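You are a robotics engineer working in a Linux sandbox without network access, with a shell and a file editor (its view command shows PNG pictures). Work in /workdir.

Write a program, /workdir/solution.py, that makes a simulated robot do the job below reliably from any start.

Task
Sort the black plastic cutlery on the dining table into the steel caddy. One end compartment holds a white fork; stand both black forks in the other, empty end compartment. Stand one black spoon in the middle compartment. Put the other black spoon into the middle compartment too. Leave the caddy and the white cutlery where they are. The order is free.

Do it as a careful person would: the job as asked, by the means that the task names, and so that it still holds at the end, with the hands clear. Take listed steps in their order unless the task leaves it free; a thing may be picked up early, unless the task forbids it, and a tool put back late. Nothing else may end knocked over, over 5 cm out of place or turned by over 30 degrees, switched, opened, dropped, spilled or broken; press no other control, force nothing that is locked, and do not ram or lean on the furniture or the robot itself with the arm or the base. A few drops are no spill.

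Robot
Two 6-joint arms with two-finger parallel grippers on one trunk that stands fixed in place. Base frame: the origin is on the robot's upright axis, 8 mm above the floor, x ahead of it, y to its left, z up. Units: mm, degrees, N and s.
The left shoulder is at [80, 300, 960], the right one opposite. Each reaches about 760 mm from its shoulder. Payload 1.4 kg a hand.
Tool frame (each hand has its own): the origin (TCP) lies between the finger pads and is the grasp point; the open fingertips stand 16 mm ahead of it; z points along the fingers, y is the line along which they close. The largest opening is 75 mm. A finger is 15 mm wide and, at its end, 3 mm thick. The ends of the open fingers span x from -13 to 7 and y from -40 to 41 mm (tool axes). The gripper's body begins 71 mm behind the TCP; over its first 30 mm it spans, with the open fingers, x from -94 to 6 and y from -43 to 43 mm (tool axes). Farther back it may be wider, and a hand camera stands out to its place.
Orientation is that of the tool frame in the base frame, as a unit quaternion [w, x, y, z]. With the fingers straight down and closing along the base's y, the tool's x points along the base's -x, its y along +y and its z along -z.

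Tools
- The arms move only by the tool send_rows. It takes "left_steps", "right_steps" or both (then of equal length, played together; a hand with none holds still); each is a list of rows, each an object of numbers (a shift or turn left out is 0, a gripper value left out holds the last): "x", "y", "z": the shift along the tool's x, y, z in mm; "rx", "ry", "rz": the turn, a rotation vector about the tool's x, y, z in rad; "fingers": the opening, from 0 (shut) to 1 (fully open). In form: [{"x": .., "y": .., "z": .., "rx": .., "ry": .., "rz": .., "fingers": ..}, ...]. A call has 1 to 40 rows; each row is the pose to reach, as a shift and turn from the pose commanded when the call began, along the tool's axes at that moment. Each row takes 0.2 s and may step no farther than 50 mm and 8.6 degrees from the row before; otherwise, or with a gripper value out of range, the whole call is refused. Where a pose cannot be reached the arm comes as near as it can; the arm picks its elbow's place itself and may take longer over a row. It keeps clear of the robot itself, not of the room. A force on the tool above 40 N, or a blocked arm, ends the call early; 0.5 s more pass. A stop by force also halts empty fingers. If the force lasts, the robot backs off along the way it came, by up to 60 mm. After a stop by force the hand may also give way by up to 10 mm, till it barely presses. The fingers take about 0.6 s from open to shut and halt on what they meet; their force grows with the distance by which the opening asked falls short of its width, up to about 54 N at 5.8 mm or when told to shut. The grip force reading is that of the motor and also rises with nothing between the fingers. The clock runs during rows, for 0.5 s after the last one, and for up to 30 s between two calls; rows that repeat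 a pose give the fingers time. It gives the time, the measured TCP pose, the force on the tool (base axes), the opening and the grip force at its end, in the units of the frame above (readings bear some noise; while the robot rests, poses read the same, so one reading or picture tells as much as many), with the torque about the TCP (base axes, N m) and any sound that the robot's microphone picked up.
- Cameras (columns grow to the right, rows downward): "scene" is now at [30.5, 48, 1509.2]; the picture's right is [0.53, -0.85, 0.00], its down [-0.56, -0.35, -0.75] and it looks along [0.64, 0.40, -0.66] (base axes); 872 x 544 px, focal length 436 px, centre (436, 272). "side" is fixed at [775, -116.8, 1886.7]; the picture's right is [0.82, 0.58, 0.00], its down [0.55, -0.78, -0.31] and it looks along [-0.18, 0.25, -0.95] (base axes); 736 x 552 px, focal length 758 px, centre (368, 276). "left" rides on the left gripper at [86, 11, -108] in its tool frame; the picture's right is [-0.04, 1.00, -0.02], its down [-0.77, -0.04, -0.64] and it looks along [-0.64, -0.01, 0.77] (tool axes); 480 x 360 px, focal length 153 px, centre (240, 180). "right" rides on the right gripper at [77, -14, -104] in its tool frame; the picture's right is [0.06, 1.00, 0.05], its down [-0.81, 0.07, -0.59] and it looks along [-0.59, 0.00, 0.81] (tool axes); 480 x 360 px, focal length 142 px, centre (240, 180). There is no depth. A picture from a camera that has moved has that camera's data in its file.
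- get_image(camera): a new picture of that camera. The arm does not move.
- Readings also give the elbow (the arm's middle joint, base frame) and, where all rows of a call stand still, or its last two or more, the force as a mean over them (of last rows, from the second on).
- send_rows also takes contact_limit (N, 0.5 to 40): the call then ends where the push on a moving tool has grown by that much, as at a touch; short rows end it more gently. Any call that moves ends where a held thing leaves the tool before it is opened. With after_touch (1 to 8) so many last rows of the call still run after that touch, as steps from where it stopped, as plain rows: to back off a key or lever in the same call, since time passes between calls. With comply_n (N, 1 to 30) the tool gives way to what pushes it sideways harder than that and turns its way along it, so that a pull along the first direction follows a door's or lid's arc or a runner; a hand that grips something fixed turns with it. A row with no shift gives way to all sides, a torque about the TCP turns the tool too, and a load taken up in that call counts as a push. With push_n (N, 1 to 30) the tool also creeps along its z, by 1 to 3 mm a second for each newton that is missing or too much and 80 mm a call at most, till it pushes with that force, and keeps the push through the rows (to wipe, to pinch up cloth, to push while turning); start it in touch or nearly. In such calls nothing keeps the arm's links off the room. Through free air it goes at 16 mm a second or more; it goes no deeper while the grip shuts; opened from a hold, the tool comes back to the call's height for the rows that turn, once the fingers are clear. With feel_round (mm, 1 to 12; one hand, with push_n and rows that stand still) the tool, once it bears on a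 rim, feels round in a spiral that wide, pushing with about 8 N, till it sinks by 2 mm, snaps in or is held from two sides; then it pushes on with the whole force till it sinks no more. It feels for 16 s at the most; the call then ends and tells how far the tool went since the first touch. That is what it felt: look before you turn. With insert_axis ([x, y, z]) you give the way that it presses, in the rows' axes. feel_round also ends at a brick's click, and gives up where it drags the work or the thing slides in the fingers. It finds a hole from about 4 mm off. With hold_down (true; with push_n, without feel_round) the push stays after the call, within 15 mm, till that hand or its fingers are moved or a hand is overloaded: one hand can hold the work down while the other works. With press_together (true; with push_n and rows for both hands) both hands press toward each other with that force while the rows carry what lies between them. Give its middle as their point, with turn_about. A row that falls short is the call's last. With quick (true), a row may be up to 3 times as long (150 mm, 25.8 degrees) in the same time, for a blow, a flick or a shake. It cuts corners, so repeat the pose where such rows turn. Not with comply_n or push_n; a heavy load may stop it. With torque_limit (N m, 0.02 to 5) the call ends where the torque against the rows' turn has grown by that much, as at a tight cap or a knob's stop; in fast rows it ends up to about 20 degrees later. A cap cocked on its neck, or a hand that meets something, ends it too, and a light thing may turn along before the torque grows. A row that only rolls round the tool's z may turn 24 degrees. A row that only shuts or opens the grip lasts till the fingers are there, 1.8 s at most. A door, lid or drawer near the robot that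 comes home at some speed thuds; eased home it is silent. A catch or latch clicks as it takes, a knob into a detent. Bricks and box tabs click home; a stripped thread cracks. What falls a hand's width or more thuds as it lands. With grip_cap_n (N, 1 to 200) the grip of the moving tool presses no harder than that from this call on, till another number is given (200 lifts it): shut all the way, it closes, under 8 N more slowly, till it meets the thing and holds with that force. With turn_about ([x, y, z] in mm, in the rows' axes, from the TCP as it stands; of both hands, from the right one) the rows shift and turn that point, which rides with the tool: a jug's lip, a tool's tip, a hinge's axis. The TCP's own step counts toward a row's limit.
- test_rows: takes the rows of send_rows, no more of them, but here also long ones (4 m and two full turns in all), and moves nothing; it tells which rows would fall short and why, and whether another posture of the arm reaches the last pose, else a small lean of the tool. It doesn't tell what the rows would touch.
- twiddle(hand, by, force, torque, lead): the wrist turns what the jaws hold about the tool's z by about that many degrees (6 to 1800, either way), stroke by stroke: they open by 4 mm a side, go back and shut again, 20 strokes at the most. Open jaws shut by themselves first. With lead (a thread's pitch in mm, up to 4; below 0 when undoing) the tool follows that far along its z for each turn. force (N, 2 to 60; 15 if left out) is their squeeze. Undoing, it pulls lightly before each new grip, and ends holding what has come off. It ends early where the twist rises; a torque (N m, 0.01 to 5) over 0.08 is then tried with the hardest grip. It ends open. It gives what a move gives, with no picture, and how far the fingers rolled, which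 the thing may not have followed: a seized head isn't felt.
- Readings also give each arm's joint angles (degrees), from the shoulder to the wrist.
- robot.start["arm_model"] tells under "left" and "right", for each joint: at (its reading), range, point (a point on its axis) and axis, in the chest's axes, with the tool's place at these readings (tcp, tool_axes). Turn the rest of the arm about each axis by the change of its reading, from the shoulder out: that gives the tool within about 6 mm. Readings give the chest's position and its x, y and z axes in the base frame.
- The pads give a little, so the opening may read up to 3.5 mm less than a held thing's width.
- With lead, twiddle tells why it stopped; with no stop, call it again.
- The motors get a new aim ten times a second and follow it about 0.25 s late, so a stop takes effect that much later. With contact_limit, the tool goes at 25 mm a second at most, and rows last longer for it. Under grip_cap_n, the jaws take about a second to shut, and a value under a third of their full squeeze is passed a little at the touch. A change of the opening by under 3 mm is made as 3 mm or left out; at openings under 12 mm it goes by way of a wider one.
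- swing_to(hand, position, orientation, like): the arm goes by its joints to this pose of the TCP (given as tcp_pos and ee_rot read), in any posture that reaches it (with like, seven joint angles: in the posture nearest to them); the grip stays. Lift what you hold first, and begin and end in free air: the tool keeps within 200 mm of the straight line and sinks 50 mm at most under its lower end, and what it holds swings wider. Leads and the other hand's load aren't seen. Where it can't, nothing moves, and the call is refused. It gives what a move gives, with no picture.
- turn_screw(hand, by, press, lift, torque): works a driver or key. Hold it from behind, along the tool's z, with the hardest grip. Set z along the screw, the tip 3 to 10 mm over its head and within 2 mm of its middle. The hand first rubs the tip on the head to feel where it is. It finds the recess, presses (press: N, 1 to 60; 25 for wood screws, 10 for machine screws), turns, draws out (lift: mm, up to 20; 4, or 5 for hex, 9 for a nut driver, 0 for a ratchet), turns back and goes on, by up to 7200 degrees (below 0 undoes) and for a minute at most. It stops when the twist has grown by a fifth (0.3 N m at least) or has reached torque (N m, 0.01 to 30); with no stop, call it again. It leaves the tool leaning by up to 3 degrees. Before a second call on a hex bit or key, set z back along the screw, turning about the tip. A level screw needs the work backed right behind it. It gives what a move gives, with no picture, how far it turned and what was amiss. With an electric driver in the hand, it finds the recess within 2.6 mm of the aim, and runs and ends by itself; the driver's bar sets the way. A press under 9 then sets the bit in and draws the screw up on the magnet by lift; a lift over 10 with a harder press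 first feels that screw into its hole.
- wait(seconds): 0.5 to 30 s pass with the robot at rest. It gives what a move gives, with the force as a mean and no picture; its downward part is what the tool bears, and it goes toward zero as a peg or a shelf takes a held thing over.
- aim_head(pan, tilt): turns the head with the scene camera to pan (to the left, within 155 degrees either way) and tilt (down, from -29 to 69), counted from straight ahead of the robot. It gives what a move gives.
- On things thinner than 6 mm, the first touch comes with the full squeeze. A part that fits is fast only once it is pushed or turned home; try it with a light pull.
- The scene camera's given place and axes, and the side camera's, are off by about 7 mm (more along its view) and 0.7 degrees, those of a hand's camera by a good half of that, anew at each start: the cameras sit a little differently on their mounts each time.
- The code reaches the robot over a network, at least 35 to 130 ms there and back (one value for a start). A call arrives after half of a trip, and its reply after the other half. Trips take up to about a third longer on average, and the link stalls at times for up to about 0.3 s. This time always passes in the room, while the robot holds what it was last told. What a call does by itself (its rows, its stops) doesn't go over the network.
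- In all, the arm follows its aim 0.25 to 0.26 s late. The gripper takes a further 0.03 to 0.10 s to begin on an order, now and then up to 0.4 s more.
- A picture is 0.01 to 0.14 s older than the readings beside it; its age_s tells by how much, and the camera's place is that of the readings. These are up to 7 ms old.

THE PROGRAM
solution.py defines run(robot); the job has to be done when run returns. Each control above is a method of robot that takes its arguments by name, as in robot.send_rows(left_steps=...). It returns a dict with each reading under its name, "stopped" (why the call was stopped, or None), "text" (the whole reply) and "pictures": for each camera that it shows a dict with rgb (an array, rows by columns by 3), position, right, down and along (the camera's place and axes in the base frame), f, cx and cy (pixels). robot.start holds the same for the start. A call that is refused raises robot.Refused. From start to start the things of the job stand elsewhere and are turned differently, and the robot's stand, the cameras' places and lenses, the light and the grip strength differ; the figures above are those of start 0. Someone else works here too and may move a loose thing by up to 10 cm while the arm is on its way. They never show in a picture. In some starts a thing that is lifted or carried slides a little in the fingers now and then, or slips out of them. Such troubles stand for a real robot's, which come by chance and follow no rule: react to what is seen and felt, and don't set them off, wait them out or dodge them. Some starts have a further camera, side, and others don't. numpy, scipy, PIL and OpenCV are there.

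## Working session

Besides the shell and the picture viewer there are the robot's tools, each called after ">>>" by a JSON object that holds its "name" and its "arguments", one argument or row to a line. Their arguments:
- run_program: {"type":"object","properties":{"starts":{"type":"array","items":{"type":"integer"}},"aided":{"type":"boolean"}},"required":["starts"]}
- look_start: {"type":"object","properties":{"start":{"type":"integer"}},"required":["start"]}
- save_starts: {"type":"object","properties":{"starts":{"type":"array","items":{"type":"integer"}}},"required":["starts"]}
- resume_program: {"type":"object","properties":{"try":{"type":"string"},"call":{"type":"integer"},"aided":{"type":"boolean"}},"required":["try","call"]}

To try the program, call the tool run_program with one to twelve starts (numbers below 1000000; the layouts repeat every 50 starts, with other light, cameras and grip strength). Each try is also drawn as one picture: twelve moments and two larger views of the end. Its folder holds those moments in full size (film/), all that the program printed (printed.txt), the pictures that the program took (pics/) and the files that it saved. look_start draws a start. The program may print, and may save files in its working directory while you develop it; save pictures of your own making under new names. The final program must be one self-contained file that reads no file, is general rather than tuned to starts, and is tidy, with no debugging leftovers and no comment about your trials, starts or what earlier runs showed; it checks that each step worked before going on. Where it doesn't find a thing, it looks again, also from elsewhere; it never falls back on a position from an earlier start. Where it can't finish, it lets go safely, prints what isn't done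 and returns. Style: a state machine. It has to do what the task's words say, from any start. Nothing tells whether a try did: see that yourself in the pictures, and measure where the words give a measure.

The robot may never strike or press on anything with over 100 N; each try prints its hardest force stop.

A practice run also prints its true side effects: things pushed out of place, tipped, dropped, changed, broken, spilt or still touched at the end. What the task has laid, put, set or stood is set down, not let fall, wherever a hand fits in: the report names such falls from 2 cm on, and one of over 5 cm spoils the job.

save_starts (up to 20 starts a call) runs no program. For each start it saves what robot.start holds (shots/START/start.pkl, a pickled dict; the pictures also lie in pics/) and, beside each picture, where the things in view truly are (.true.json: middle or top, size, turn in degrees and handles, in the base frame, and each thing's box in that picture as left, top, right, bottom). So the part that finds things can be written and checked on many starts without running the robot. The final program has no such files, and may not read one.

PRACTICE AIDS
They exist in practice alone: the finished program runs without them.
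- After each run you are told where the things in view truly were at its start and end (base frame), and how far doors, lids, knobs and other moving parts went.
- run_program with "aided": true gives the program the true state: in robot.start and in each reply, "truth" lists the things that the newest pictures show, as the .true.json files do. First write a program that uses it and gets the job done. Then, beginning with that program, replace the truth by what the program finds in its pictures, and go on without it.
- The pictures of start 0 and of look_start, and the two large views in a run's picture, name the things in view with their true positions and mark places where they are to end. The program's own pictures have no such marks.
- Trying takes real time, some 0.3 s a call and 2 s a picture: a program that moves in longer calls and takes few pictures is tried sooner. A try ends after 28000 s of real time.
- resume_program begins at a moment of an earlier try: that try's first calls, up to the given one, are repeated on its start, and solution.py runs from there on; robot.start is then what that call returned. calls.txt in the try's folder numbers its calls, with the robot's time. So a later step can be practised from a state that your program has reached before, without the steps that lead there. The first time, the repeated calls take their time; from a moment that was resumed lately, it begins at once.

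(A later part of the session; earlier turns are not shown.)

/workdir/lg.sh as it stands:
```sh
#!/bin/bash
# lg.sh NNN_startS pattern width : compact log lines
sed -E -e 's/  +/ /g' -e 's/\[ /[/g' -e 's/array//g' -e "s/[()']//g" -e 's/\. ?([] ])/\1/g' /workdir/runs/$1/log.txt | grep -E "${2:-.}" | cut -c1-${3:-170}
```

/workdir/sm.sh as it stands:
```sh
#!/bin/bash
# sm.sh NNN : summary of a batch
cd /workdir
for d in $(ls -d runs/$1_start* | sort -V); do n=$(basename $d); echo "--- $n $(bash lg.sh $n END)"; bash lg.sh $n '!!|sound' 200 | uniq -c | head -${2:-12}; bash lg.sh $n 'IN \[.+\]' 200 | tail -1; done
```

>>> {"name": "run_program", "arguments": {
  "starts": [15,25,27,29,20,5,50,51,53,63,66,74],
  "aided": true
}}

```text
start 15: the program ran to its end; ended at 386 s after 235 calls; force stops 0; side effects: none; picture: runs/030_start15/film.png
truly, at the start (base frame, mm): plastic fork middle [551.0, -169.0, 786.0], turned 20.0 degrees; left caddy compartment top [717.0, 70.0, 789.0], turned -3.0 degrees; plastic fork middle [535.0, 58.0, 786.0], turned 13.0 degrees; plastic spoon middle [655.0, 306.0, 786.0], turned -120.0 degrees; middle caddy compartment top [777.0, 67.0, 789.0], turned -3.0 degrees; plastic spoon middle [470.0, 276.0, 786.0], turned -96.0 degrees; plastic fork middle [728.0, -239.0, 786.0], turned 89.0 degrees; plastic fork middle [747.0, -214.0, 784.0], turned 91.0 degrees; plastic fork middle [764.0, -210.0, 791.0], turned 63.0 degrees; plastic spoon middle [770.0, -247.0, 791.0], turned 64.0 degrees; plastic fork middle [778.0, -208.0, 786.0], turned 85.0 degrees; plastic fork middle [807.0, -275.0, 786.0], turned 96.0 degrees; plastic spoon middle [810.0, -213.0, 790.0], turned 110.0 degrees; plastic fork middle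 [834.0, -280.0, 789.0], turned 73.0 degrees
truly, at the end (base frame, mm): plastic fork middle [695.0, 42.0, 872.0], turned -133.0 degrees; left caddy compartment top [716.0, 70.0, 789.0], turned -3.0 degrees; plastic fork middle [692.0, 92.0, 873.0], turned 175.0 degrees; plastic spoon middle [755.0, 42.0, 869.0], turned -166.0 degrees; middle caddy compartment top [777.0, 67.0, 789.0], turned -3.0 degrees; plastic spoon middle [756.0, 90.0, 869.0], turned 128.0 degrees

start 25: the program ran to its end; ended at 359 s after 206 calls; force stops 0; side effects: none; picture: runs/030_start25/film.png
truly, at the start (base frame, mm): plastic fork middle [470.0, -242.0, 712.0], turned -26.0 degrees; left caddy compartment top [527.0, -69.0, 715.0], turned 13.0 degrees; plastic fork middle [322.0, -134.0, 712.0], turned 129.0 degrees; plastic spoon middle [484.0, 68.0, 712.0], turned 24.0 degrees; middle caddy compartment top [583.0, -56.0, 715.0], turned 13.0 degrees; plastic spoon middle [333.0, 142.0, 712.0], turned 13.0 degrees; cutlery caddy middle [583.0, -56.0, 767.0], turned 13.0 degrees; plastic fork middle [631.0, -24.0, 792.0], turned 104.0 degrees
truly, at the end (base frame, mm): plastic fork middle [500.0, -55.0, 794.0], turned -174.0 degrees; left caddy compartment top [527.0, -69.0, 715.0], turned 13.0 degrees; plastic fork middle [509.0, -95.0, 795.0], turned -164.0 degrees; plastic spoon middle [568.0, -82.0, 791.0], turned -166.0 degrees; middle caddy compartment top [583.0, -56.0, 715.0], turned 13.0 degrees; plastic spoon middle [558.0, -40.0, 791.0], turned -172.0 degrees

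start 27: the program ran to its end; ended at 428 s after 234 calls; force stops 0; side effects: none; picture: runs/030_start27/film.png
truly, at the start (base frame, mm): plastic fork middle [457.0, -183.0, 707.0], turned -180.0 degrees; left caddy compartment top [548.0, -75.0, 711.0], turned -3.0 degrees; plastic fork middle [408.0, -87.0, 707.0], turned 17.0 degrees; plastic spoon middle [557.0, 47.0, 707.0], turned -57.0 degrees; middle caddy compartment top [601.0, -78.0, 711.0], turned -3.0 degrees; plastic spoon middle [348.0, 61.0, 707.0], turned -141.0 degrees; cutlery caddy middle [601.0, -78.0, 759.0], turned -3.0 degrees; plastic fork middle [556.0, -340.0, 707.0], turned 89.0 degrees; plastic fork middle [572.0, -317.0, 705.0], turned 92.0 degrees; plastic fork middle [587.0, -313.0, 712.0], turned 63.0 degrees
truly, at the end (base frame, mm): plastic fork middle [527.0, -54.0, 785.0], turned 169.0 degrees; left caddy compartment top [548.0, -75.0, 711.0], turned -3.0 degrees; plastic fork middle [525.0, -94.0, 785.0], turned -147.0 degrees; plastic spoon middle [581.0, -98.0, 782.0], turned 179.0 degrees; middle caddy compartment top [601.0, -78.0, 711.0], turned -3.0 degrees; plastic spoon middle [583.0, -55.0, 782.0], turned 134.0 degrees

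start 29: the program ran to its end; ended at 454 s after 267 calls; force stops 0; side effects: none; picture: runs/030_start29/film.png
truly, at the start (base frame, mm): plastic fork middle [572.0, -108.0, 789.0], turned 50.0 degrees; left caddy compartment top [763.0, 150.0, 793.0], turned 7.0 degrees; plastic fork middle [642.0, 96.0, 789.0], turned 39.0 degrees; plastic spoon middle [667.0, 403.0, 789.0], turned 166.0 degrees; middle caddy compartment top [824.0, 157.0, 793.0], turned 7.0 degrees; plastic spoon middle [569.0, 257.0, 789.0], turned -85.0 degrees
truly, at the end (base frame, mm): plastic fork middle [746.0, 122.0, 876.0], turned -169.0 degrees; left caddy compartment top [763.0, 150.0, 793.0], turned 7.0 degrees; plastic fork middle [738.0, 170.0, 876.0], turned 173.0 degrees; plastic spoon middle [812.0, 171.0, 865.0], turned 173.0 degrees; middle caddy compartment top [824.0, 157.0, 793.0], turned 7.0 degrees; plastic spoon middle [806.0, 130.0, 873.0], turned -169.0 degrees

start 20: the program ran to its end; ended at 902 s after 537 calls; force stops 0; side effects: none; picture: runs/030_start20/film.png
truly, at the start (base frame, mm): plastic fork middle [664.0, 27.0, 811.0], turned -173.0 degrees; left caddy compartment top [744.0, 145.0, 815.0], turned -14.0 degrees; plastic fork middle [530.0, 109.0, 811.0], turned -178.0 degrees; plastic spoon middle [732.0, 320.0, 811.0], turned 168.0 degrees; middle caddy compartment top [805.0, 130.0, 815.0], turned -14.0 degrees; plastic spoon middle [483.0, 275.0, 811.0], turned -83.0 degrees; plastic fork middle [794.0, -183.0, 811.0], turned 94.0 degrees; cutlery caddy middle [805.0, 130.0, 871.0], turned -14.0 degrees; plastic fork middle [811.0, -156.0, 809.0], turned 97.0 degrees
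truly, at the end (base frame, mm): plastic fork middle [598.0, 125.0, 809.0], turned 104.0 degrees; left caddy compartment top [770.0, 136.0, 815.0], turned -12.0 degrees; plastic fork middle [740.0, 119.0, 902.0], turned -164.0 degrees; plastic spoon middle [825.0, 145.0, 890.0], turned 157.0 degrees; middle caddy compartment top [831.0, 123.0, 815.0], turned -12.0 degrees; plastic spoon middle [803.0, 103.0, 898.0], turned -145.0 degrees

start 5: the program ran to its end; ended at 534 s after 329 calls; force stops 0; side effects: none; picture: runs/030_start5/film.png
truly, at the start (base frame, mm): plastic fork middle [611.0, -15.0, 827.0], turned 37.0 degrees; left caddy compartment top [767.0, 192.0, 831.0], turned 14.0 degrees; plastic fork middle [631.0, 122.0, 827.0], turned 16.0 degrees; plastic spoon middle [620.0, 256.0, 827.0], turned 165.0 degrees; middle caddy compartment top [829.0, 207.0, 831.0], turned 14.0 degrees; plastic spoon middle [568.0, 189.0, 827.0], turned -15.0 degrees; cutlery caddy middle [829.0, 207.0, 889.0], turned 14.0 degrees
truly, at the end (base frame, mm): plastic fork middle [750.0, 164.0, 919.0], turned -176.0 degrees; left caddy compartment top [767.0, 192.0, 831.0], turned 14.0 degrees; plastic fork middle [736.0, 210.0, 920.0], turned 169.0 degrees; plastic spoon middle [802.0, 226.0, 915.0], turned 175.0 degrees; middle caddy compartment top [829.0, 207.0, 831.0], turned 14.0 degrees; plastic spoon middle [814.0, 179.0, 915.0], turned -178.0 degrees

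start 50: the program ran to its end; ended at 418 s after 256 calls; force stops 0; side effects: none; picture: runs/030_start50/film.png
truly, at the start (base frame, mm): plastic fork middle [664.0, 0.0, 800.0], turned -31.0 degrees; left caddy compartment top [762.0, 179.0, 804.0], turned -9.0 degrees; plastic fork middle [630.0, 155.0, 800.0], turned 87.0 degrees; plastic spoon middle [770.0, 310.0, 800.0], turned -164.0 degrees; middle caddy compartment top [819.0, 170.0, 804.0], turned -9.0 degrees; plastic spoon middle [547.0, 365.0, 800.0], turned 102.0 degrees; plastic fork middle [787.0, -119.0, 800.0], turned 91.0 degrees; cutlery caddy middle [819.0, 170.0, 856.0], turned -9.0 degrees
truly, at the end (base frame, mm): plastic fork middle [735.0, 164.0, 883.0], turned -173.0 degrees; left caddy compartment top [761.0, 179.0, 804.0], turned -9.0 degrees; plastic fork middle [743.0, 205.0, 884.0], turned 169.0 degrees; plastic spoon middle [795.0, 153.0, 880.0], turned -147.0 degrees; middle caddy compartment top [818.0, 170.0, 804.0], turned -9.0 degrees; plastic spoon middle [813.0, 192.0, 873.0], turned 172.0 degrees

start 51: the program ran to its end; ended at 390 s after 233 calls; force stops 0; side effects: none; picture: runs/030_start51/film.png
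truly, at the start (base frame, mm): plastic fork middle [459.0, 394.0, 807.0], turned 31.0 degrees; left caddy compartment top [491.0, 632.0, 810.0], turned 70.0 degrees; plastic fork middle [445.0, 495.0, 807.0], turned 61.0 degrees; plastic spoon middle [292.0, 722.0, 807.0], turned 26.0 degrees; middle caddy compartment top [512.0, 688.0, 810.0], turned 70.0 degrees; plastic spoon middle [294.0, 543.0, 807.0], turned 37.0 degrees; cutlery caddy middle [512.0, 688.0, 864.0], turned 70.0 degrees; plastic fork middle [512.0, 753.0, 891.0], turned 164.0 degrees; small flowered vase middle [166.0, 1020.0, 838.0], turned 41.0 degrees
truly, at the end (base frame, mm): plastic fork middle [461.0, 618.0, 892.0], turned -119.0 degrees; left caddy compartment top [491.0, 632.0, 810.0], turned 70.0 degrees; plastic fork middle [504.0, 602.0, 892.0], turned -103.0 degrees; plastic spoon middle [489.0, 686.0, 881.0], turned -116.0 degrees; middle caddy compartment top [512.0, 688.0, 810.0], turned 70.0 degrees; plastic spoon middle [526.0, 660.0, 889.0], turned -75.0 degrees

start 53: the program ran to its end; ended at 447 s after 267 calls; force stops 0; side effects: none; picture: runs/030_start53/film.png
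truly, at the start (base frame, mm): plastic fork middle [444.0, -492.0, 825.0], turned 89.0 degrees; left caddy compartment top [675.0, -446.0, 829.0], turned -52.0 degrees; plastic fork middle [476.0, -331.0, 825.0], turned -48.0 degrees; plastic spoon middle [772.0, -264.0, 825.0], turned 101.0 degrees; middle caddy compartment top [713.0, -495.0, 829.0], turned -52.0 degrees; plastic spoon middle [551.0, -250.0, 825.0], turned -82.0 degrees; plastic fork middle [474.0, -701.0, 825.0], turned 49.0 degrees; plastic fork middle [505.0, -694.0, 823.0], turned 52.0 degrees; plastic fork middle [521.0, -701.0, 831.0], turned 24.0 degrees; plastic spoon middle [503.0, -735.0, 831.0], turned 25.0 degrees; plastic fork middle [534.0, -709.0, 825.0], turned 46.0 degrees; plastic fork middle [514.0, -782.0, 825.0], turned 57.0 degrees; plastic fork middle [531.0, -803.0, 828.0], turned 34.0 degrees; plastic spoon middle [556.0, -734.0, 830.0], turned 70.0 degrees; plastic fork middle [554.0, -801.0, 833.0], turned 7.0 degrees; plastic fork middle [545.0, -823.0, 827.0], turned 58.0 degrees
truly, at the end (base frame, mm): plastic fork middle [644.0, -436.0, 914.0], turned 114.0 degrees; left caddy compartment top [674.0, -444.0, 829.0], turned -52.0 degrees; plastic fork middle [676.0, -411.0, 914.0], turned 121.0 degrees; plastic spoon middle [718.0, -461.0, 910.0], turned 123.0 degrees; middle caddy compartment top [712.0, -493.0, 829.0], turned -52.0 degrees; plastic spoon middle [679.0, -489.0, 911.0], turned 169.0 degrees

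start 63: the program ran to its end; ended at 481 s after 279 calls; force stops 0; side effects: none; picture: runs/030_start63/film.png
truly, at the start (base frame, mm): plastic fork middle [453.0, -449.0, 791.0], turned -68.0 degrees; left caddy compartment top [634.0, -491.0, 794.0], turned -34.0 degrees; plastic fork middle [508.0, -428.0, 791.0], turned 134.0 degrees; plastic spoon middle [764.0, -370.0, 791.0], turned -155.0 degrees; middle caddy compartment top [681.0, -523.0, 794.0], turned -34.0 degrees; plastic spoon middle [516.0, -241.0, 791.0], turned -136.0 degrees; cutlery caddy middle [681.0, -523.0, 845.0], turned -34.0 degrees; plastic fork middle [443.0, -677.0, 791.0], turned 44.0 degrees; plastic fork middle [474.0, -673.0, 789.0], turned 47.0 degrees; plastic fork middle [489.0, -682.0, 796.0], turned 18.0 degrees; plastic fork middle [500.0, -690.0, 791.0], turned 40.0 degrees; plastic fork middle [740.0, -537.0, 870.0], turned 65.0 degrees; plastic spoon middle [468.0, -712.0, 795.0], turned 19.0 degrees; plastic spoon middle [519.0, -716.0, 795.0], turned 65.0 degrees; plastic spoon middle [562.0, -695.0, 791.0], turned 54.0 degrees
truly, at the end (base frame, mm): plastic fork middle [604.0, -496.0, 872.0], turned 150.0 degrees; left caddy compartment top [634.0, -491.0, 794.0], turned -34.0 degrees; plastic fork middle [630.0, -461.0, 871.0], turned 138.0 degrees; plastic spoon middle [676.0, -494.0, 869.0], turned 114.0 degrees; middle caddy compartment top [681.0, -523.0, 794.0], turned -34.0 degrees; plastic spoon middle [656.0, -530.0, 867.0], turned 166.0 degrees

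start 66: the program ran to its end; ended at 472 s after 293 calls; force stops 0; side effects: none; picture: runs/030_start66/film.png
truly, at the start (base frame, mm): plastic fork middle [361.0, -591.0, 802.0], turned 130.0 degrees; left caddy compartment top [569.0, -552.0, 806.0], turned -51.0 degrees; plastic fork middle [461.0, -483.0, 802.0], turned -1.0 degrees; plastic spoon middle [675.0, -363.0, 802.0], turned 105.0 degrees; middle caddy compartment top [609.0, -601.0, 806.0], turned -51.0 degrees; plastic spoon middle [514.0, -301.0, 802.0], turned -137.0 degrees; plastic fork middle [352.0, -756.0, 802.0], turned 41.0 degrees; plastic fork middle [384.0, -753.0, 800.0], turned 44.0 degrees; plastic fork middle [398.0, -762.0, 808.0], turned 16.0 degrees; plastic spoon middle [376.0, -792.0, 808.0], turned 17.0 degrees; plastic fork middle [409.0, -771.0, 802.0], turned 38.0 degrees; plastic fork middle [380.0, -838.0, 802.0], turned 49.0 degrees; plastic spoon middle [427.0, -798.0, 807.0], turned 62.0 degrees; plastic fork middle [394.0, -861.0, 806.0], turned 26.0 degrees; plastic spoon middle [471.0, -778.0, 802.0], turned 52.0 degrees; plastic fork middle [415.0, -861.0, 810.0], turned 0.0 degrees
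truly, at the end (base frame, mm): plastic fork middle [584.0, -553.0, 877.0], turned 42.0 degrees; left caddy compartment top [569.0, -552.0, 806.0], turned -51.0 degrees; plastic fork middle [535.0, -548.0, 892.0], turned 137.0 degrees; plastic spoon middle [577.0, -598.0, 889.0], turned 140.0 degrees; middle caddy compartment top [609.0, -601.0, 806.0], turned -51.0 degrees; plastic spoon middle [620.0, -579.0, 881.0], turned 125.0 degrees

start 74: the program ran to its end; ended at 344 s after 217 calls; force stops 0; side effects: none; picture: runs/030_start74/film.png
truly, at the start (base frame, mm): plastic fork middle [523.0, 293.0, 813.0], turned 76.0 degrees; left caddy compartment top [507.0, 604.0, 817.0], turned 56.0 degrees; plastic fork middle [453.0, 396.0, 813.0], turned -136.0 degrees; plastic spoon middle [234.0, 679.0, 813.0], turned -9.0 degrees; middle caddy compartment top [540.0, 654.0, 817.0], turned 56.0 degrees; plastic spoon middle [308.0, 491.0, 813.0], turned 115.0 degrees; plastic fork middle [742.0, 411.0, 813.0], turned 138.0 degrees; plastic fork middle [735.0, 443.0, 811.0], turned 141.0 degrees; cutlery caddy middle [540.0, 654.0, 871.0], turned 56.0 degrees; plastic fork middle [743.0, 459.0, 819.0], turned 112.0 degrees; plastic fork middle [751.0, 471.0, 813.0], turned 134.0 degrees; plastic spoon middle [776.0, 439.0, 818.0], turned 114.0 degrees; plastic spoon middle [777.0, 492.0, 818.0], turned 159.0 degrees; plastic spoon middle [752.0, 535.0, 813.0], turned 148.0 degrees; plastic fork middle [556.0, 716.0, 897.0], turned 150.0 degrees
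truly, at the end (base frame, mm): plastic fork middle [515.0, 576.0, 896.0], turned -112.0 degrees; left caddy compartment top [507.0, 604.0, 817.0], turned 56.0 degrees; plastic fork middle [475.0, 598.0, 899.0], turned -129.0 degrees; plastic spoon middle [548.0, 624.0, 896.0], turned -90.0 degrees; middle caddy compartment top [540.0, 654.0, 817.0], turned 56.0 degrees; plastic spoon middle [509.0, 648.0, 896.0], turned -133.0 degrees
```

```bash
cd /workdir && bash sm.sh 030 20
```

```text
--- 030_start5 END cpu 94 grasps 10 setbacks 2
      1 !! approach: the piece is not where it was
      1 !! lay_down: stopped in row 4 left hand: the held thing left the tool; the commanded pose is now the measured one
 IN [f, [-87., -25., 97], 98, 1, f, [-90., 23., 98], 97, 2, s, [-22., 22., 93], 98, 1, s, [-22., -26., 93], 99, 1]
--- 030_start15 END cpu 71 grasps 6 setbacks 0
 IN [f, [-81., -30., 91], 99, 0, f, [-87., 19., 92], 95, 0, s, [-22., -28., 88], 97, 2, s, [-23., 20., 88], 95, 3]
--- 030_start20 END cpu 153 grasps 16 setbacks 16
      1 !! lift: the fingers have no hold of the fork
      1 !! approach: the piece is not where it was
      1 !! lay_down: stopped in row 13 left hand: the held thing left the tool; the commanded pose is now the measured one
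      5 !! carry: the hand does not see the caddy
      1 !! carry: stopped in row 7 left hand: the held thing left the tool; the commanded pose is now the measured one
      1 !! lift: stopped in row 4 left hand: the held thing left the tool; the commanded pose is now the measured one
      6 !! carry: the hand does not see the caddy
      1 !! Not done: 1 black forks not put into the caddy.
 IN [f, [-66., -21., 98], 95, 1, s, [11., 24., 86], 113, -6, s, [-1., -22., 94], 93, 3]
--- 030_start25 END cpu 71 grasps 6 setbacks 1
      1 !! approach: the piece is not where it was
 IN [f, [-81., 17., 88], 97, 0, f, [-81., -24., 89], 95, 0, s, [-21., -25., 85], 95, 0, s, [-21., 18., 85], 95, 0]
--- 030_start27 END cpu 82 grasps 7 setbacks 1
      1 !! approach: the piece is not where it was
 IN [f, [-73., 17., 84], 97, 0, f, [-73., -23., 84], 95, 2, s, [-17., -24., 81], 95, 1, s, [-17., 19., 81], 94, 3]
--- 030_start29 END cpu 94 grasps 8 setbacks 1
      1 !! approach: the piece is not where it was
 IN [f, [-86., -27., 94], 98, 0, f, [-88., 22., 94], 100, 0, s, [-15., 14., 83], 113, -6, s, [-26., -26., 91], 96, 0]
--- 030_start50 END cpu 81 grasps 8 setbacks 2
      1 !! approach: the piece is not where it was
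      1 !! lift: stopped in row 3 left hand: the held thing left the tool; the commanded pose is now the measured one
 IN [f, [-80., -20., 89], 97, 0, f, [-78., 22., 90], 96, 0, s, [-19., -22., 86], 95, 3, s, [-6., 19., 79], 113, -7]
--- 030_start51 END cpu 79 grasps 7 setbacks 1
      1 !! approach: the piece is not where it was
 IN [f, [-86., 24., 89], 96, 0, f, [-86., -22., 89], 96, 0, s, [-12., 21., 78], 113, -7, s, [-24., -23., 86], 95, 2]
--- 030_start53 END cpu 74 grasps 8 setbacks 2
      1 !! lift: the fork does not sit right in the fingers
      1 !! carry: stopped in row 1 right hand: the held thing left the tool; the commanded pose is now the measured one
 IN [f, [-81., -32., 92], 95, 1, f, [-81., 9., 92], 94, 1, s, [-16., 11., 88], 97, 0, s, [-18., -37., 89], 93, 1]
--- 030_start63 END cpu 85 grasps 9 setbacks 1
      1 !! approach: the piece is not where it was
 IN [f, [-78., -20., 87], 96, 1, f, [-76., 23., 86], 99, 0, s, [-20., 22., 84], 95, 1, s, [-16., -19., 82], 102, 1]
--- 030_start66 END cpu 77 grasps 8 setbacks 0
 IN [f, [-52., 9., 81], 124, -22, f, [-87., -25., 96], 98, 0, s, [-22., -25., 93], 96, 1, s, [-9., 21., 85], 113, -8]
--- 030_start74 END cpu 58 grasps 6 setbacks 1
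      1 !! lift: stopped in row 4 left hand: the held thing left the tool; the commanded pose is now the measured one
 IN [f, [-77., -21., 87], 106, -3, f, [-81., 24., 90], 98, 1, s, [-19., -22., 87], 97, 2, s, [-21., 24., 87], 95, 0]
```

View /workdir/runs/030_start20/film.png

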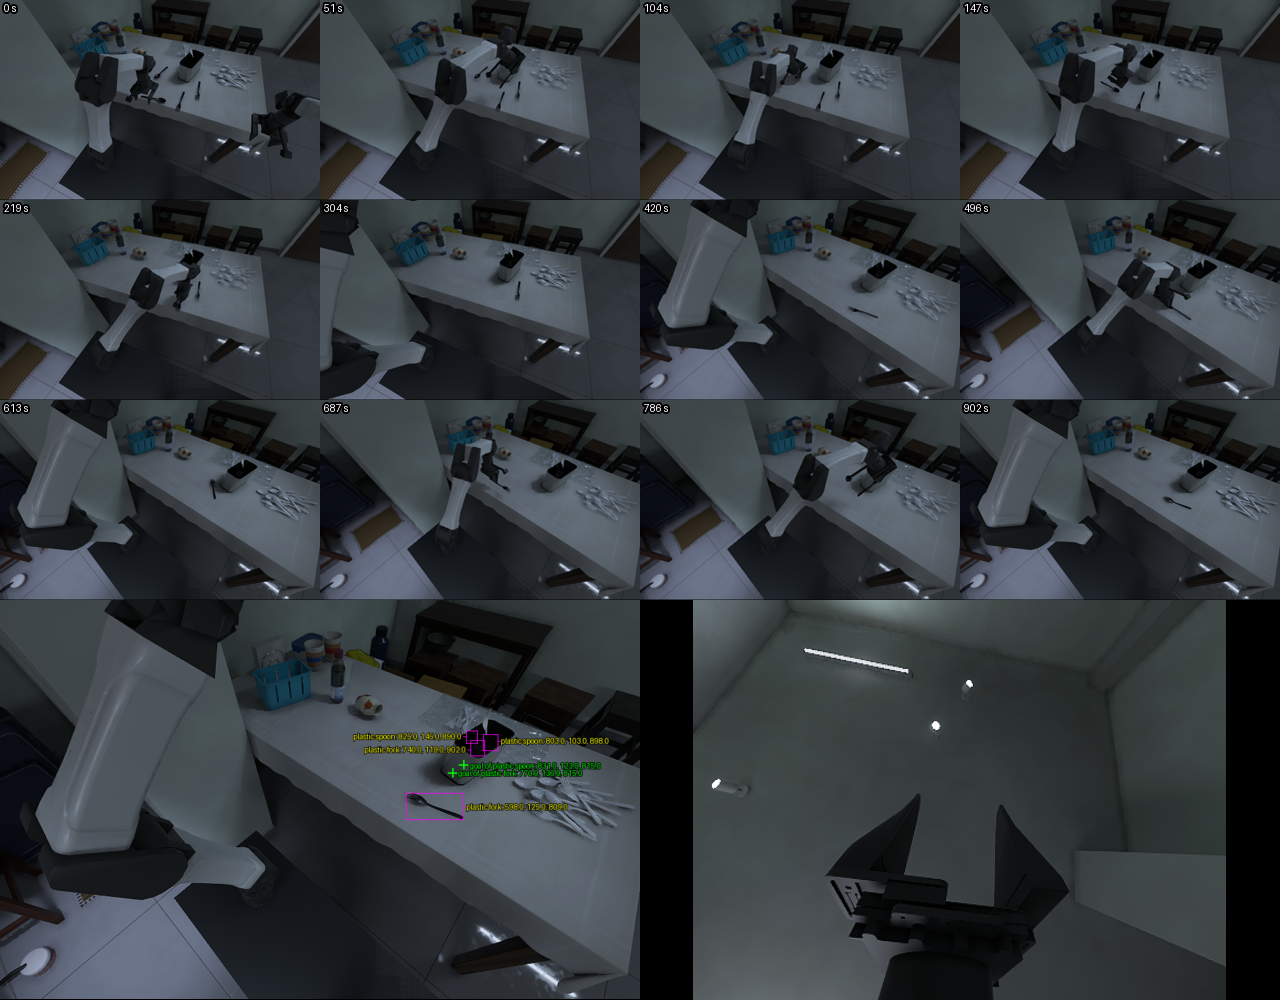

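```bash
cd /workdir && bash lg.sh 030_start20 '' 175 | awk '/== carry/{c++} c>=3' | grep -v 'out of sight' | head -120
```

```text
== carry t=272.2
 163 l n21 tool [626.6 97.3 187.8] lag [0.9 2.8 -12.1] 1.7 w 25.6 tip [-223.9 -47.1 64.1] 
 164 left caddy: ok n40 0.95 sur 0 [804.4 129.3 345.8] z 805.6 s 1.076 ERR [-0.6 -0.7 0.2] -0.2 0.0
 164 left fork0: ok n42 0.69 sur 1 [659.4 28.1 -173.3] z 805.6 s 1.076 ERR [-4.6 1.1 1] -0.3 0.0
 164 left held: ok n53 0.82 sur 0 [1.8 0.1 0.8 1.1 2.3 -0.1] ERR [-3.9 2.7 3.1] -0.3 -3.7
 165 l n8 tool [725.2 176.5 331.2] lag [-4 -1.7 12.5] 1.0 w 25.5 tip [-68.6 20.1 192.4] 
 cost 0.0 seat [-2.9 5.2] head 1 q [-9.2 43.6 51.4 1.1 4.4 -0.6] [-9.1 47.7 83.5 -35.1 4.5 -0.6]
== aim t=280.6
 166 scene caddy: ok n79 0.96 sur 0 [804.4 129.4 345.8] z 805.6 s 1.076 ERR [-0.6 -0.6 0.2] -0.2 0.0
 167 left held: ok n52 0.83 sur 1 [2.9 0.1 1.4 1.2 0.9 0.4] ERR [-5 5.2 -0.9] -15.3 -5.2
 166 scene held: ok n22 0.90 sur 10 [1 -0 3.4 1.3 -4.3 0.1] ERR [1.9 1.1 1.8] -1.7 0.1
 168 l n4 tool [712.6 125.5 314.5] lag [-0.8 3.8 5.1] 0.5 w 25.5 tip [-67.6 -18.1 174.7] off [0.7 2.7 -4.7] 0.4 
 169 l n3 tool [712.4 123.3 281.4] lag [3.2 1.6 -9.7] 1.2 w 25.5 tip [-67.5 -21.2 141.4] off [0.4 0.5 -2.4] 0.4 
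 cost 0.1 seat [-2.9 -5.2] head 2 q [-16.3 48.2 36.8 17.6 -3.8 4] [-16.4 46.1 79.7 -23.2 -3.9 3.9]
== lower t=283.8
 170 l n6 tool [711.9 124.7 244.8] lag [2.2 0 -10.6] 1.3 w 25.5 tip [-68.8 -19.4 104.9] off [-0 1.9 -2.4] 0.6 
 171 l n6 tool [705.6 124.7 211.3] lag [1.9 0.5 -9.8] 1.3 w 25.5 tip [-74.1 -21.4 71.4] off [-0.2 0.4 -0.5] 0.3 
 172 l n5 tool [700 127 183.7] lag [0.4 -0.2 12.7] 0.9 w 25.5 tip [-78.8 -20.5 44.1] off [-0.2 1.2 3.7] 0.3 
 173 l n4 tool [699.6 126.6 157.3] lag [0.6 0.6 7.9] 0.6 w 25.5 tip [-80.5 -20.8 17.5] off [-0.7 0.8 -3.4] 0.3 
 174 l n2 tool [700.2 126 149.8] lag [1.1 0.8 8.4] 0.4 w 25.5 tip [-79.8 -21.1 9.9] off [-0.1 0.3 -1.3] 0.3 
== release t=291.4
 175 l n2 tool [700.4 126.9 150.6] lag [1.3 1.7 9.2] 0.5 w 35.5 tip [-79.4 -20.3 10.8] 
 176 l n6 tool [698.9 123.9 185.9] lag [-0 1.8 -15.6] 1.5 w 35.5 off [-0.2 -1.4 0.3] 0.3 
 177 l n5 tool [672.5 129.7 210.4] lag [4.5 0.9 -6.3] 0.4 w 35.5 off [2.3 -0.4 3.1] 0.8 
== retire t=296.4
 179 l n4 tool [672.2 129.5 235.9] lag [1.5 0.9 -13.6] 0.9 w 35.5 off [-0.3 -0.2 0.5] 0.5 
 180 l n4 tool [672.3 127.6 280.1] lag [3.3 0.5 -14.5] 1.1 w 35.5 off [0.1 -1.9 -0.7] 0.0 
 181 l n20 tool [331.3 302.5 728.7] lag [0.5 2 0] 0.2 w 35.5 
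== survey t=304.0
 182 scene caddy: ok n76 0.96 sur 0 [803.9 129.7 345.9] z 805.9 s 1.074
 182 scene fork0: ok n74 0.96 sur 0 [660.8 28.4 -173.3] z 805.9 s 1.074 ERR [-3.2 1.4 1.3] -0.3 0.0
 182 scene spoon0: ok n78 0.73 sur 0 [659.4 28.3 -173.5] z 805.9 s 1.074 ERR [-4.6 1.3 1.3] -0.5 0.0
 182 scene forkv0: ok n74 0.87 sur 0 [659.8 28.4 -173.8] z 805.9 s 1.074 ERR [-4.2 1.4 1.3] -0.8 0.0
 182 scene spoonv0: ok n78 0.73 sur 0 [657.9 26.3 -171] z 805.9 s 1.074 ERR [-6.1 -0.7 1.3] 2.0 0.0
 182 scene fork1: ok n74 0.50 sur 1 [363.2 694.3 -109.6] z 805.9 s 1.074 ERR [-351.8 566.3 -89.7] 46.4 -94.0
 182 scene spoon1: ok n78 0.45 sur 0 [361 684.6 -107.1] z 805.9 s 1.074 ERR [-354 556.6 -89.7] 48.9 -94.0
 182 scene forkv1: ok n74 0.52 sur 2 [364.3 693.1 -111] z 805.9 s 1.074 ERR [-350.7 565.1 -89.7] 45.0 -94.0
 182 scene spoonv1: ok n78 0.45 sur 0 [365.6 694 -106.8] z 805.9 s 1.074 ERR [-349.4 566 -89.7] 49.2 -94.0
 182 scene fork1: ok n74 0.44 sur 2 [852.6 531.5 -162.9] z 805.9 s 1.074 ERR [61.6 373.5 -84.7] 57.1 -98.0
 182 scene spoon1: ok n78 0.43 sur 0 [858.7 537.9 -166.6] z 805.9 s 1.074 ERR [67.7 379.9 -84.6] 53.4 -98.0
 182 scene forkv1: ok n74 0.52 sur 0 [866 538.4 -166.2] z 805.9 s 1.074 ERR [75 380.4 -84.7] 53.8 -98.0
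 182 scene spoonv1: FAIL n78 0.39 sur 3 [864.9 538.9 -167] z 805.9 s 1.074 ERR [73.9 380.9 -84.7] 53.0 -98.0
 182 scene fork1: FAIL n74 0.25 sur 1 [390.3 -259.1 107] z 805.9 s 1.074 ERR [-273.7 -286.1 1.3] -80.0 0.0
 182 scene spoon1: FAIL n78 0.34 sur 0 [390.3 -259.1 107] z 805.9 s 1.074 ERR [-273.7 -286.1 1.3] -80.0 0.0
 182 scene forkv1: FAIL n74 0.31 sur 1 [390.3 -259.1 107] z 805.9 s 1.074 ERR [-273.7 -286.1 1.3] -80.0 0.0
 182 scene spoonv1: FAIL n78 0.29 sur 1 [390.3 -259.1 107] z 805.9 s 1.074 ERR [-273.7 -286.1 1.3] -80.0 0.0
 table 805.9 1.074 caddy [803.8 129.7 345.9] [0, [661., 28., -173]] [0, 1.11, 0.96, 0, 1.0, 0.5, 2, 0.83, 0.52, 0, 0.83, 0.0]
 IN [f, [-86., -23., 96], 94, 2, s, [-19., 24., 91], 98, 2, s, [-23., -24., 92], 93, 2]
== choose t=304.0
 cost 36.8 left fork [660.8 28.4 -173.3] pad [52.1 0 12] z [-70.7 0 -70.7] x 1 spot [541.9, 101.7], 90 q [-32.2 62 55 25.5 -26.2 -28.1] cpu 0.8
== approach t=304.0
 183 l n25 tool [602.1 20.1 133] lag [0.1 -1.5 6.6] 1.0 w 56.5 
 184 left fingers: ok n50 0.87 sur 0 [-1.9 -1.5 4.4 -0.5 -0 -0]
 184 left fork0: ok n74 0.82 sur 1 [660.5 27.9 -173.5] z 806.0 s 1.075 ERR [-3.5 0.9 1.4] -0.5 0.0
 184 left spoon0: ok n78 0.53 sur 2 [660.9 28.3 -173.9] z 805.8 s 1.074 ERR [-3.1 1.3 1.3] -0.9 0.0
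 185 l n3 tool [602.3 20.8 68.4] lag [0.6 -0.7 7.2] 0.5 w 43.6 
 186 left fingers: ok n50 0.83 sur 0 [-1.9 -1.6 4.4 -0.5 -0 -0.1]
 186 left fork0: ok n74 0.89 sur 1 [660.5 29 -173.5] z 806.2 s 1.074 ERR [-3.5 2 1.7] -0.5 0.0
 186 left spoon0: ok n78 0.60 sur 2 [660 29 -173.4] z 806.0 s 1.074 ERR [-4 2 1.4] -0.4 0.0
 187 l n3 tool [599.8 22.4 35.4] lag [0.7 -3.4 12.7] 0.9 w 43.6 off [-1.9 0.1 1.1] 0.3 
 188 left fingers: ok n50 0.81 sur 0 [-1.9 -1.6 4.4 -0.5 -0 -0.1]
 188 left fork0: ok n74 0.89 sur 1 [660.8 29.2 -173.2] z 806.2 s 1.074 ERR [-3.2 2.2 1.6] -0.2 0.0
== grasp t=319.2
 189 l n2 tool [600.6 22.4 30.3] lag [-3.3 -1.4 4] 0.8 w 43.6 off [-1.5 0.2 -2.2] 0.4 
 190 l n2 tool [600.9 22.3 26.6] lag [-0.8 -1.7 7.9] 0.6 w 43.6 off [-1.1 0.1 -1.2] 0.5 
 191 l n2 tool [602.7 21.5 26.9] lag [0.1 -2.1 4.3] 0.3 w 43.6 off [0.6 -0.7 2.8] 0.3 
 192 l n2 tool [603 21.4 20.6] lag [2.6 -4.2 11.9] 1.3 w 43.6 off [0.9 -0.8 -0] 0.3 
 193 l n2 tool [603.1 21.4 18.6] lag [2.7 -3.6 10.9] 1.2 w 43.6 off [1 -0.8 1.5] 0.3 
 194 l n2 tool [602.5 21.6 17] lag [3.3 -4 15.4] 1.6 w 43.6 off [0.4 -0.5 3.4] 0.7 
 195 l n2 tool [602.6 21.7 16.7] lag [0.6 -3.2 15.7] 1.4 w 43.8 off [0.5 -0.5 6.6] 0.7 
 196 l n2 tool [602.6 21.7 16.1] lag [3.1 -5.2 25.1] 2.1 w 43.8 off [0.5 -0.5 9.5] 0.7 
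 197 l n2 tool [602.5 21.5 15.2] lag [3.4 -5.2 31.1] 2.4 w 43.8 off [0.4 -0.6 12.1] 0.8 
 198 l n2 tool [608.6 24.8 15.6] lag [9.7 -1.9 31.2] 3.5 w 0.0 tip [-28.3 -95.7 7.4] 
 199 l n2 tool [608.6 24.8 15.6] lag [9.7 -1.9 31.2] 3.5 w 0.0 tip [-28.3 -95.7 7.4] 
== lift t=333.1
!! lift: the fingers have no hold of the fork
== recover t=333.1
 200 l n2 tool [609.3 19.5 16.5] lag [10.4 -7.3 32.1] 3.9 w 36.0 tip [-25.8 -102.1 8.7] 
== retire t=334.3
 201 l n4 tool [607.8 20.1 27.3] lag [-4.3 1.4 -13.1] 1.7 w 36.0 off [-1.5 0.7 -14.2] 1.2 
 202 l n4 tool [609.1 19.8 62.3] lag [-1.9 1 -12.6] 1.2 w 36.0 off [1.3 -0.3 -10] 0.5 
 203 l n27 tool [334 300.7 729.9] lag [3.2 -0.1 1.4] 0.7 w 36.0 
== survey t=343.2
 204 scene caddy: ok n76 0.96 sur 0 [804.2 129.8 345.9] z 806.0 s 1.075
 204 scene fork0: ok n74 0.94 sur 0 [716.6 32.6 -173.1] z 806.0 s 1.075 ERR [-2.4 0.6 1.5] -0.1 0.0
 204 scene spoon0: ok n78 0.73 sur 0 [717.4 32.9 -173.4] z 806.0 s 1.075 ERR [-1.6 0.9 1.5] -0.4 0.0
 204 scene forkv0: ok n74 0.76 sur 0 [707.3 31.7 -173.7] z 806.0 s 1.075 ERR [-11.7 -0.3 1.5] -0.7 0.0
 204 scene spoonv0: ok n78 0.77 sur 0 [711.3 29.9 -170.7] z 806.1 s 1.075 ERR [-7.7 -2.1 1.5] 2.3 0.0
 204 scene fork1: ok n74 0.49 sur 1 [363 692.9 -110.4] z 806.0 s 1.075 ERR [-352 564.9 -89.5] 45.6 -94.0
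 204 scene spoon1: ok n78 0.46 sur 0 [361.9 686.7 -107.5] z 806.0 s 1.075 ERR [-353.1 558.7 -89.5] 48.5 -94.0
 204 scene forkv1: ok n74 0.55 sur 2 [364.8 693 -111.8] z 806.0 s 1.075 ERR [-350.2 565 -89.5] 44.2 -94.0
 204 scene spoonv1: ok n78 0.45 sur 0 [365.8 694.3 -107] z 806.0 s 1.075 ERR [-349.2 566.3 -89.5] 49.0 -94.0
 204 scene fork1: FAIL n74 0.42 sur 2 [865 540 -167] z 806.0 s 1.075 ERR [74 382 -84.5] 53.0 -98.0
 204 scene spoon1: ok n78 0.42 sur 0 [858.8 538.3 -166.3] z 806.1 s 1.075 ERR [67.8 380.3 -84.5] 53.7 -98.0
 204 scene forkv1: ok n74 0.51 sur 0 [866.1 538.6 -166.1] z 806.1 s 1.075 ERR [75.1 380.6 -84.5] 53.9 -98.0
 204 scene spoonv1: FAIL n78 0.37 sur 3 [865 540 -167] z 806.0 s 1.075 ERR [74 382 -84.5] 53.0 -98.0
 204 scene fork1: FAIL n74 0.26 sur 1 [391.3 -258.7 109] z 806.0 s 1.075 ERR [-327.7 -290.7 1.5] -78.0 0.0
 204 scene spoon1: FAIL n78 0.34 sur 0 [391.3 -258.7 109] z 806.0 s 1.075 ERR [-327.7 -290.7 1.5] -78.0 0.0
 204 scene forkv1: FAIL n74 0.31 sur 1 [391.3 -258.7 109] z 806.0 s 1.075 ERR [-327.7 -290.7 1.5] -78.0 0.0
 204 scene spoonv1: FAIL n78 0.31 sur 1 [391.3 -258.7 109] z 806.0 s 1.075 ERR [-327.7 -290.7 1.5] -78.0 0.0
 table 806.0 1.075 caddy [804.2 129.8 345.9] [0, [717., 33., -173]] [0, 1.12, 0.94, 0, 0.99, 0.49, 2, 0.83, 0.51, 0, 0.82, 0.0]
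 IN [f, [-86., -23., 96], 94, 2, s, [-20., 24., 91], 98, 2, s, [-23., -24., 92], 93, 2]
== choose t=343.2
 cost 501.5 left fork [716.6 32.6 -173.1] pad [9.5 15.9 7.3] z [-40.8 69 -59.7] x -1 spot [692.6, 64.6], -173 q [-20.4 73.4 47.5 10.5 25.9 115.1] cpu 2.0
== approach t=343.2
 205 l n26 tool [683.9 36.6 130.3] lag [2.5 4 8.1] 0.9 w 31.0 
 206 left fingers: ok n50 0.88 sur 0 [-1.9 -1.6 4.4 -0.5 -0 -0]
 206 left fork0: ok n49 0.71 sur 1 [716.2 32.8 -173.6] z 806.1 s 1.075 ERR [-2.8 0.8 1.6] -0.6 0.0
 206 left spoon0: ok n53 0.55 sur 1 [716.3 32.8 -173.6] z 806.1 s 1.075 ERR [-2.7 0.8 1.5] -0.6 0.0
 207 l n29 tool [673 36.5 63.8] lag [-0.2 0.2 6.7] 0.4 w 18.0 
 208 left fingers: ok n50 0.93 sur 0 [-1.8 -1.6 4.4 -0.5 -0 -0]
 208 left fork0: ok n45 0.72 sur 0 [716.8 33.2 -173.6] z 806.0 s 1.075 ERR [-2.2 1.2 1.5] -0.6 0.0
 208 left spoon0: ok n44 0.58 sur 1 [716 33.2 -173.8] z 806.1 s 1.075 ERR [-3 1.2 1.5] -0.8 0.0
 209 l n4 tool [709.5 22.8 32] lag [3.7 2.2 10.1] 0.9 w 18.0 off [2.6 0.3 1.8] 0.8 
 210 left fingers: ok n50 0.79 sur 0 [-1.9 -1.6 4.4 -0.5 -0 -0.1]
!! approach: the piece is not where it was
== recover t=366.0
== retire t=366.0
 211 l n5 tool [688.8 31.5 52.7] lag [-1.1 -0.5 -10.6] 1.0 w 18.0 off [-2.3 0.8 -4.3] 0.8 
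 212 l n5 tool [666.6 41.6 94.9] lag [-0.3 0.2 -10.1] 1.1 w 18.0 off [-1.6 1.4 -2.8] 0.9 
```

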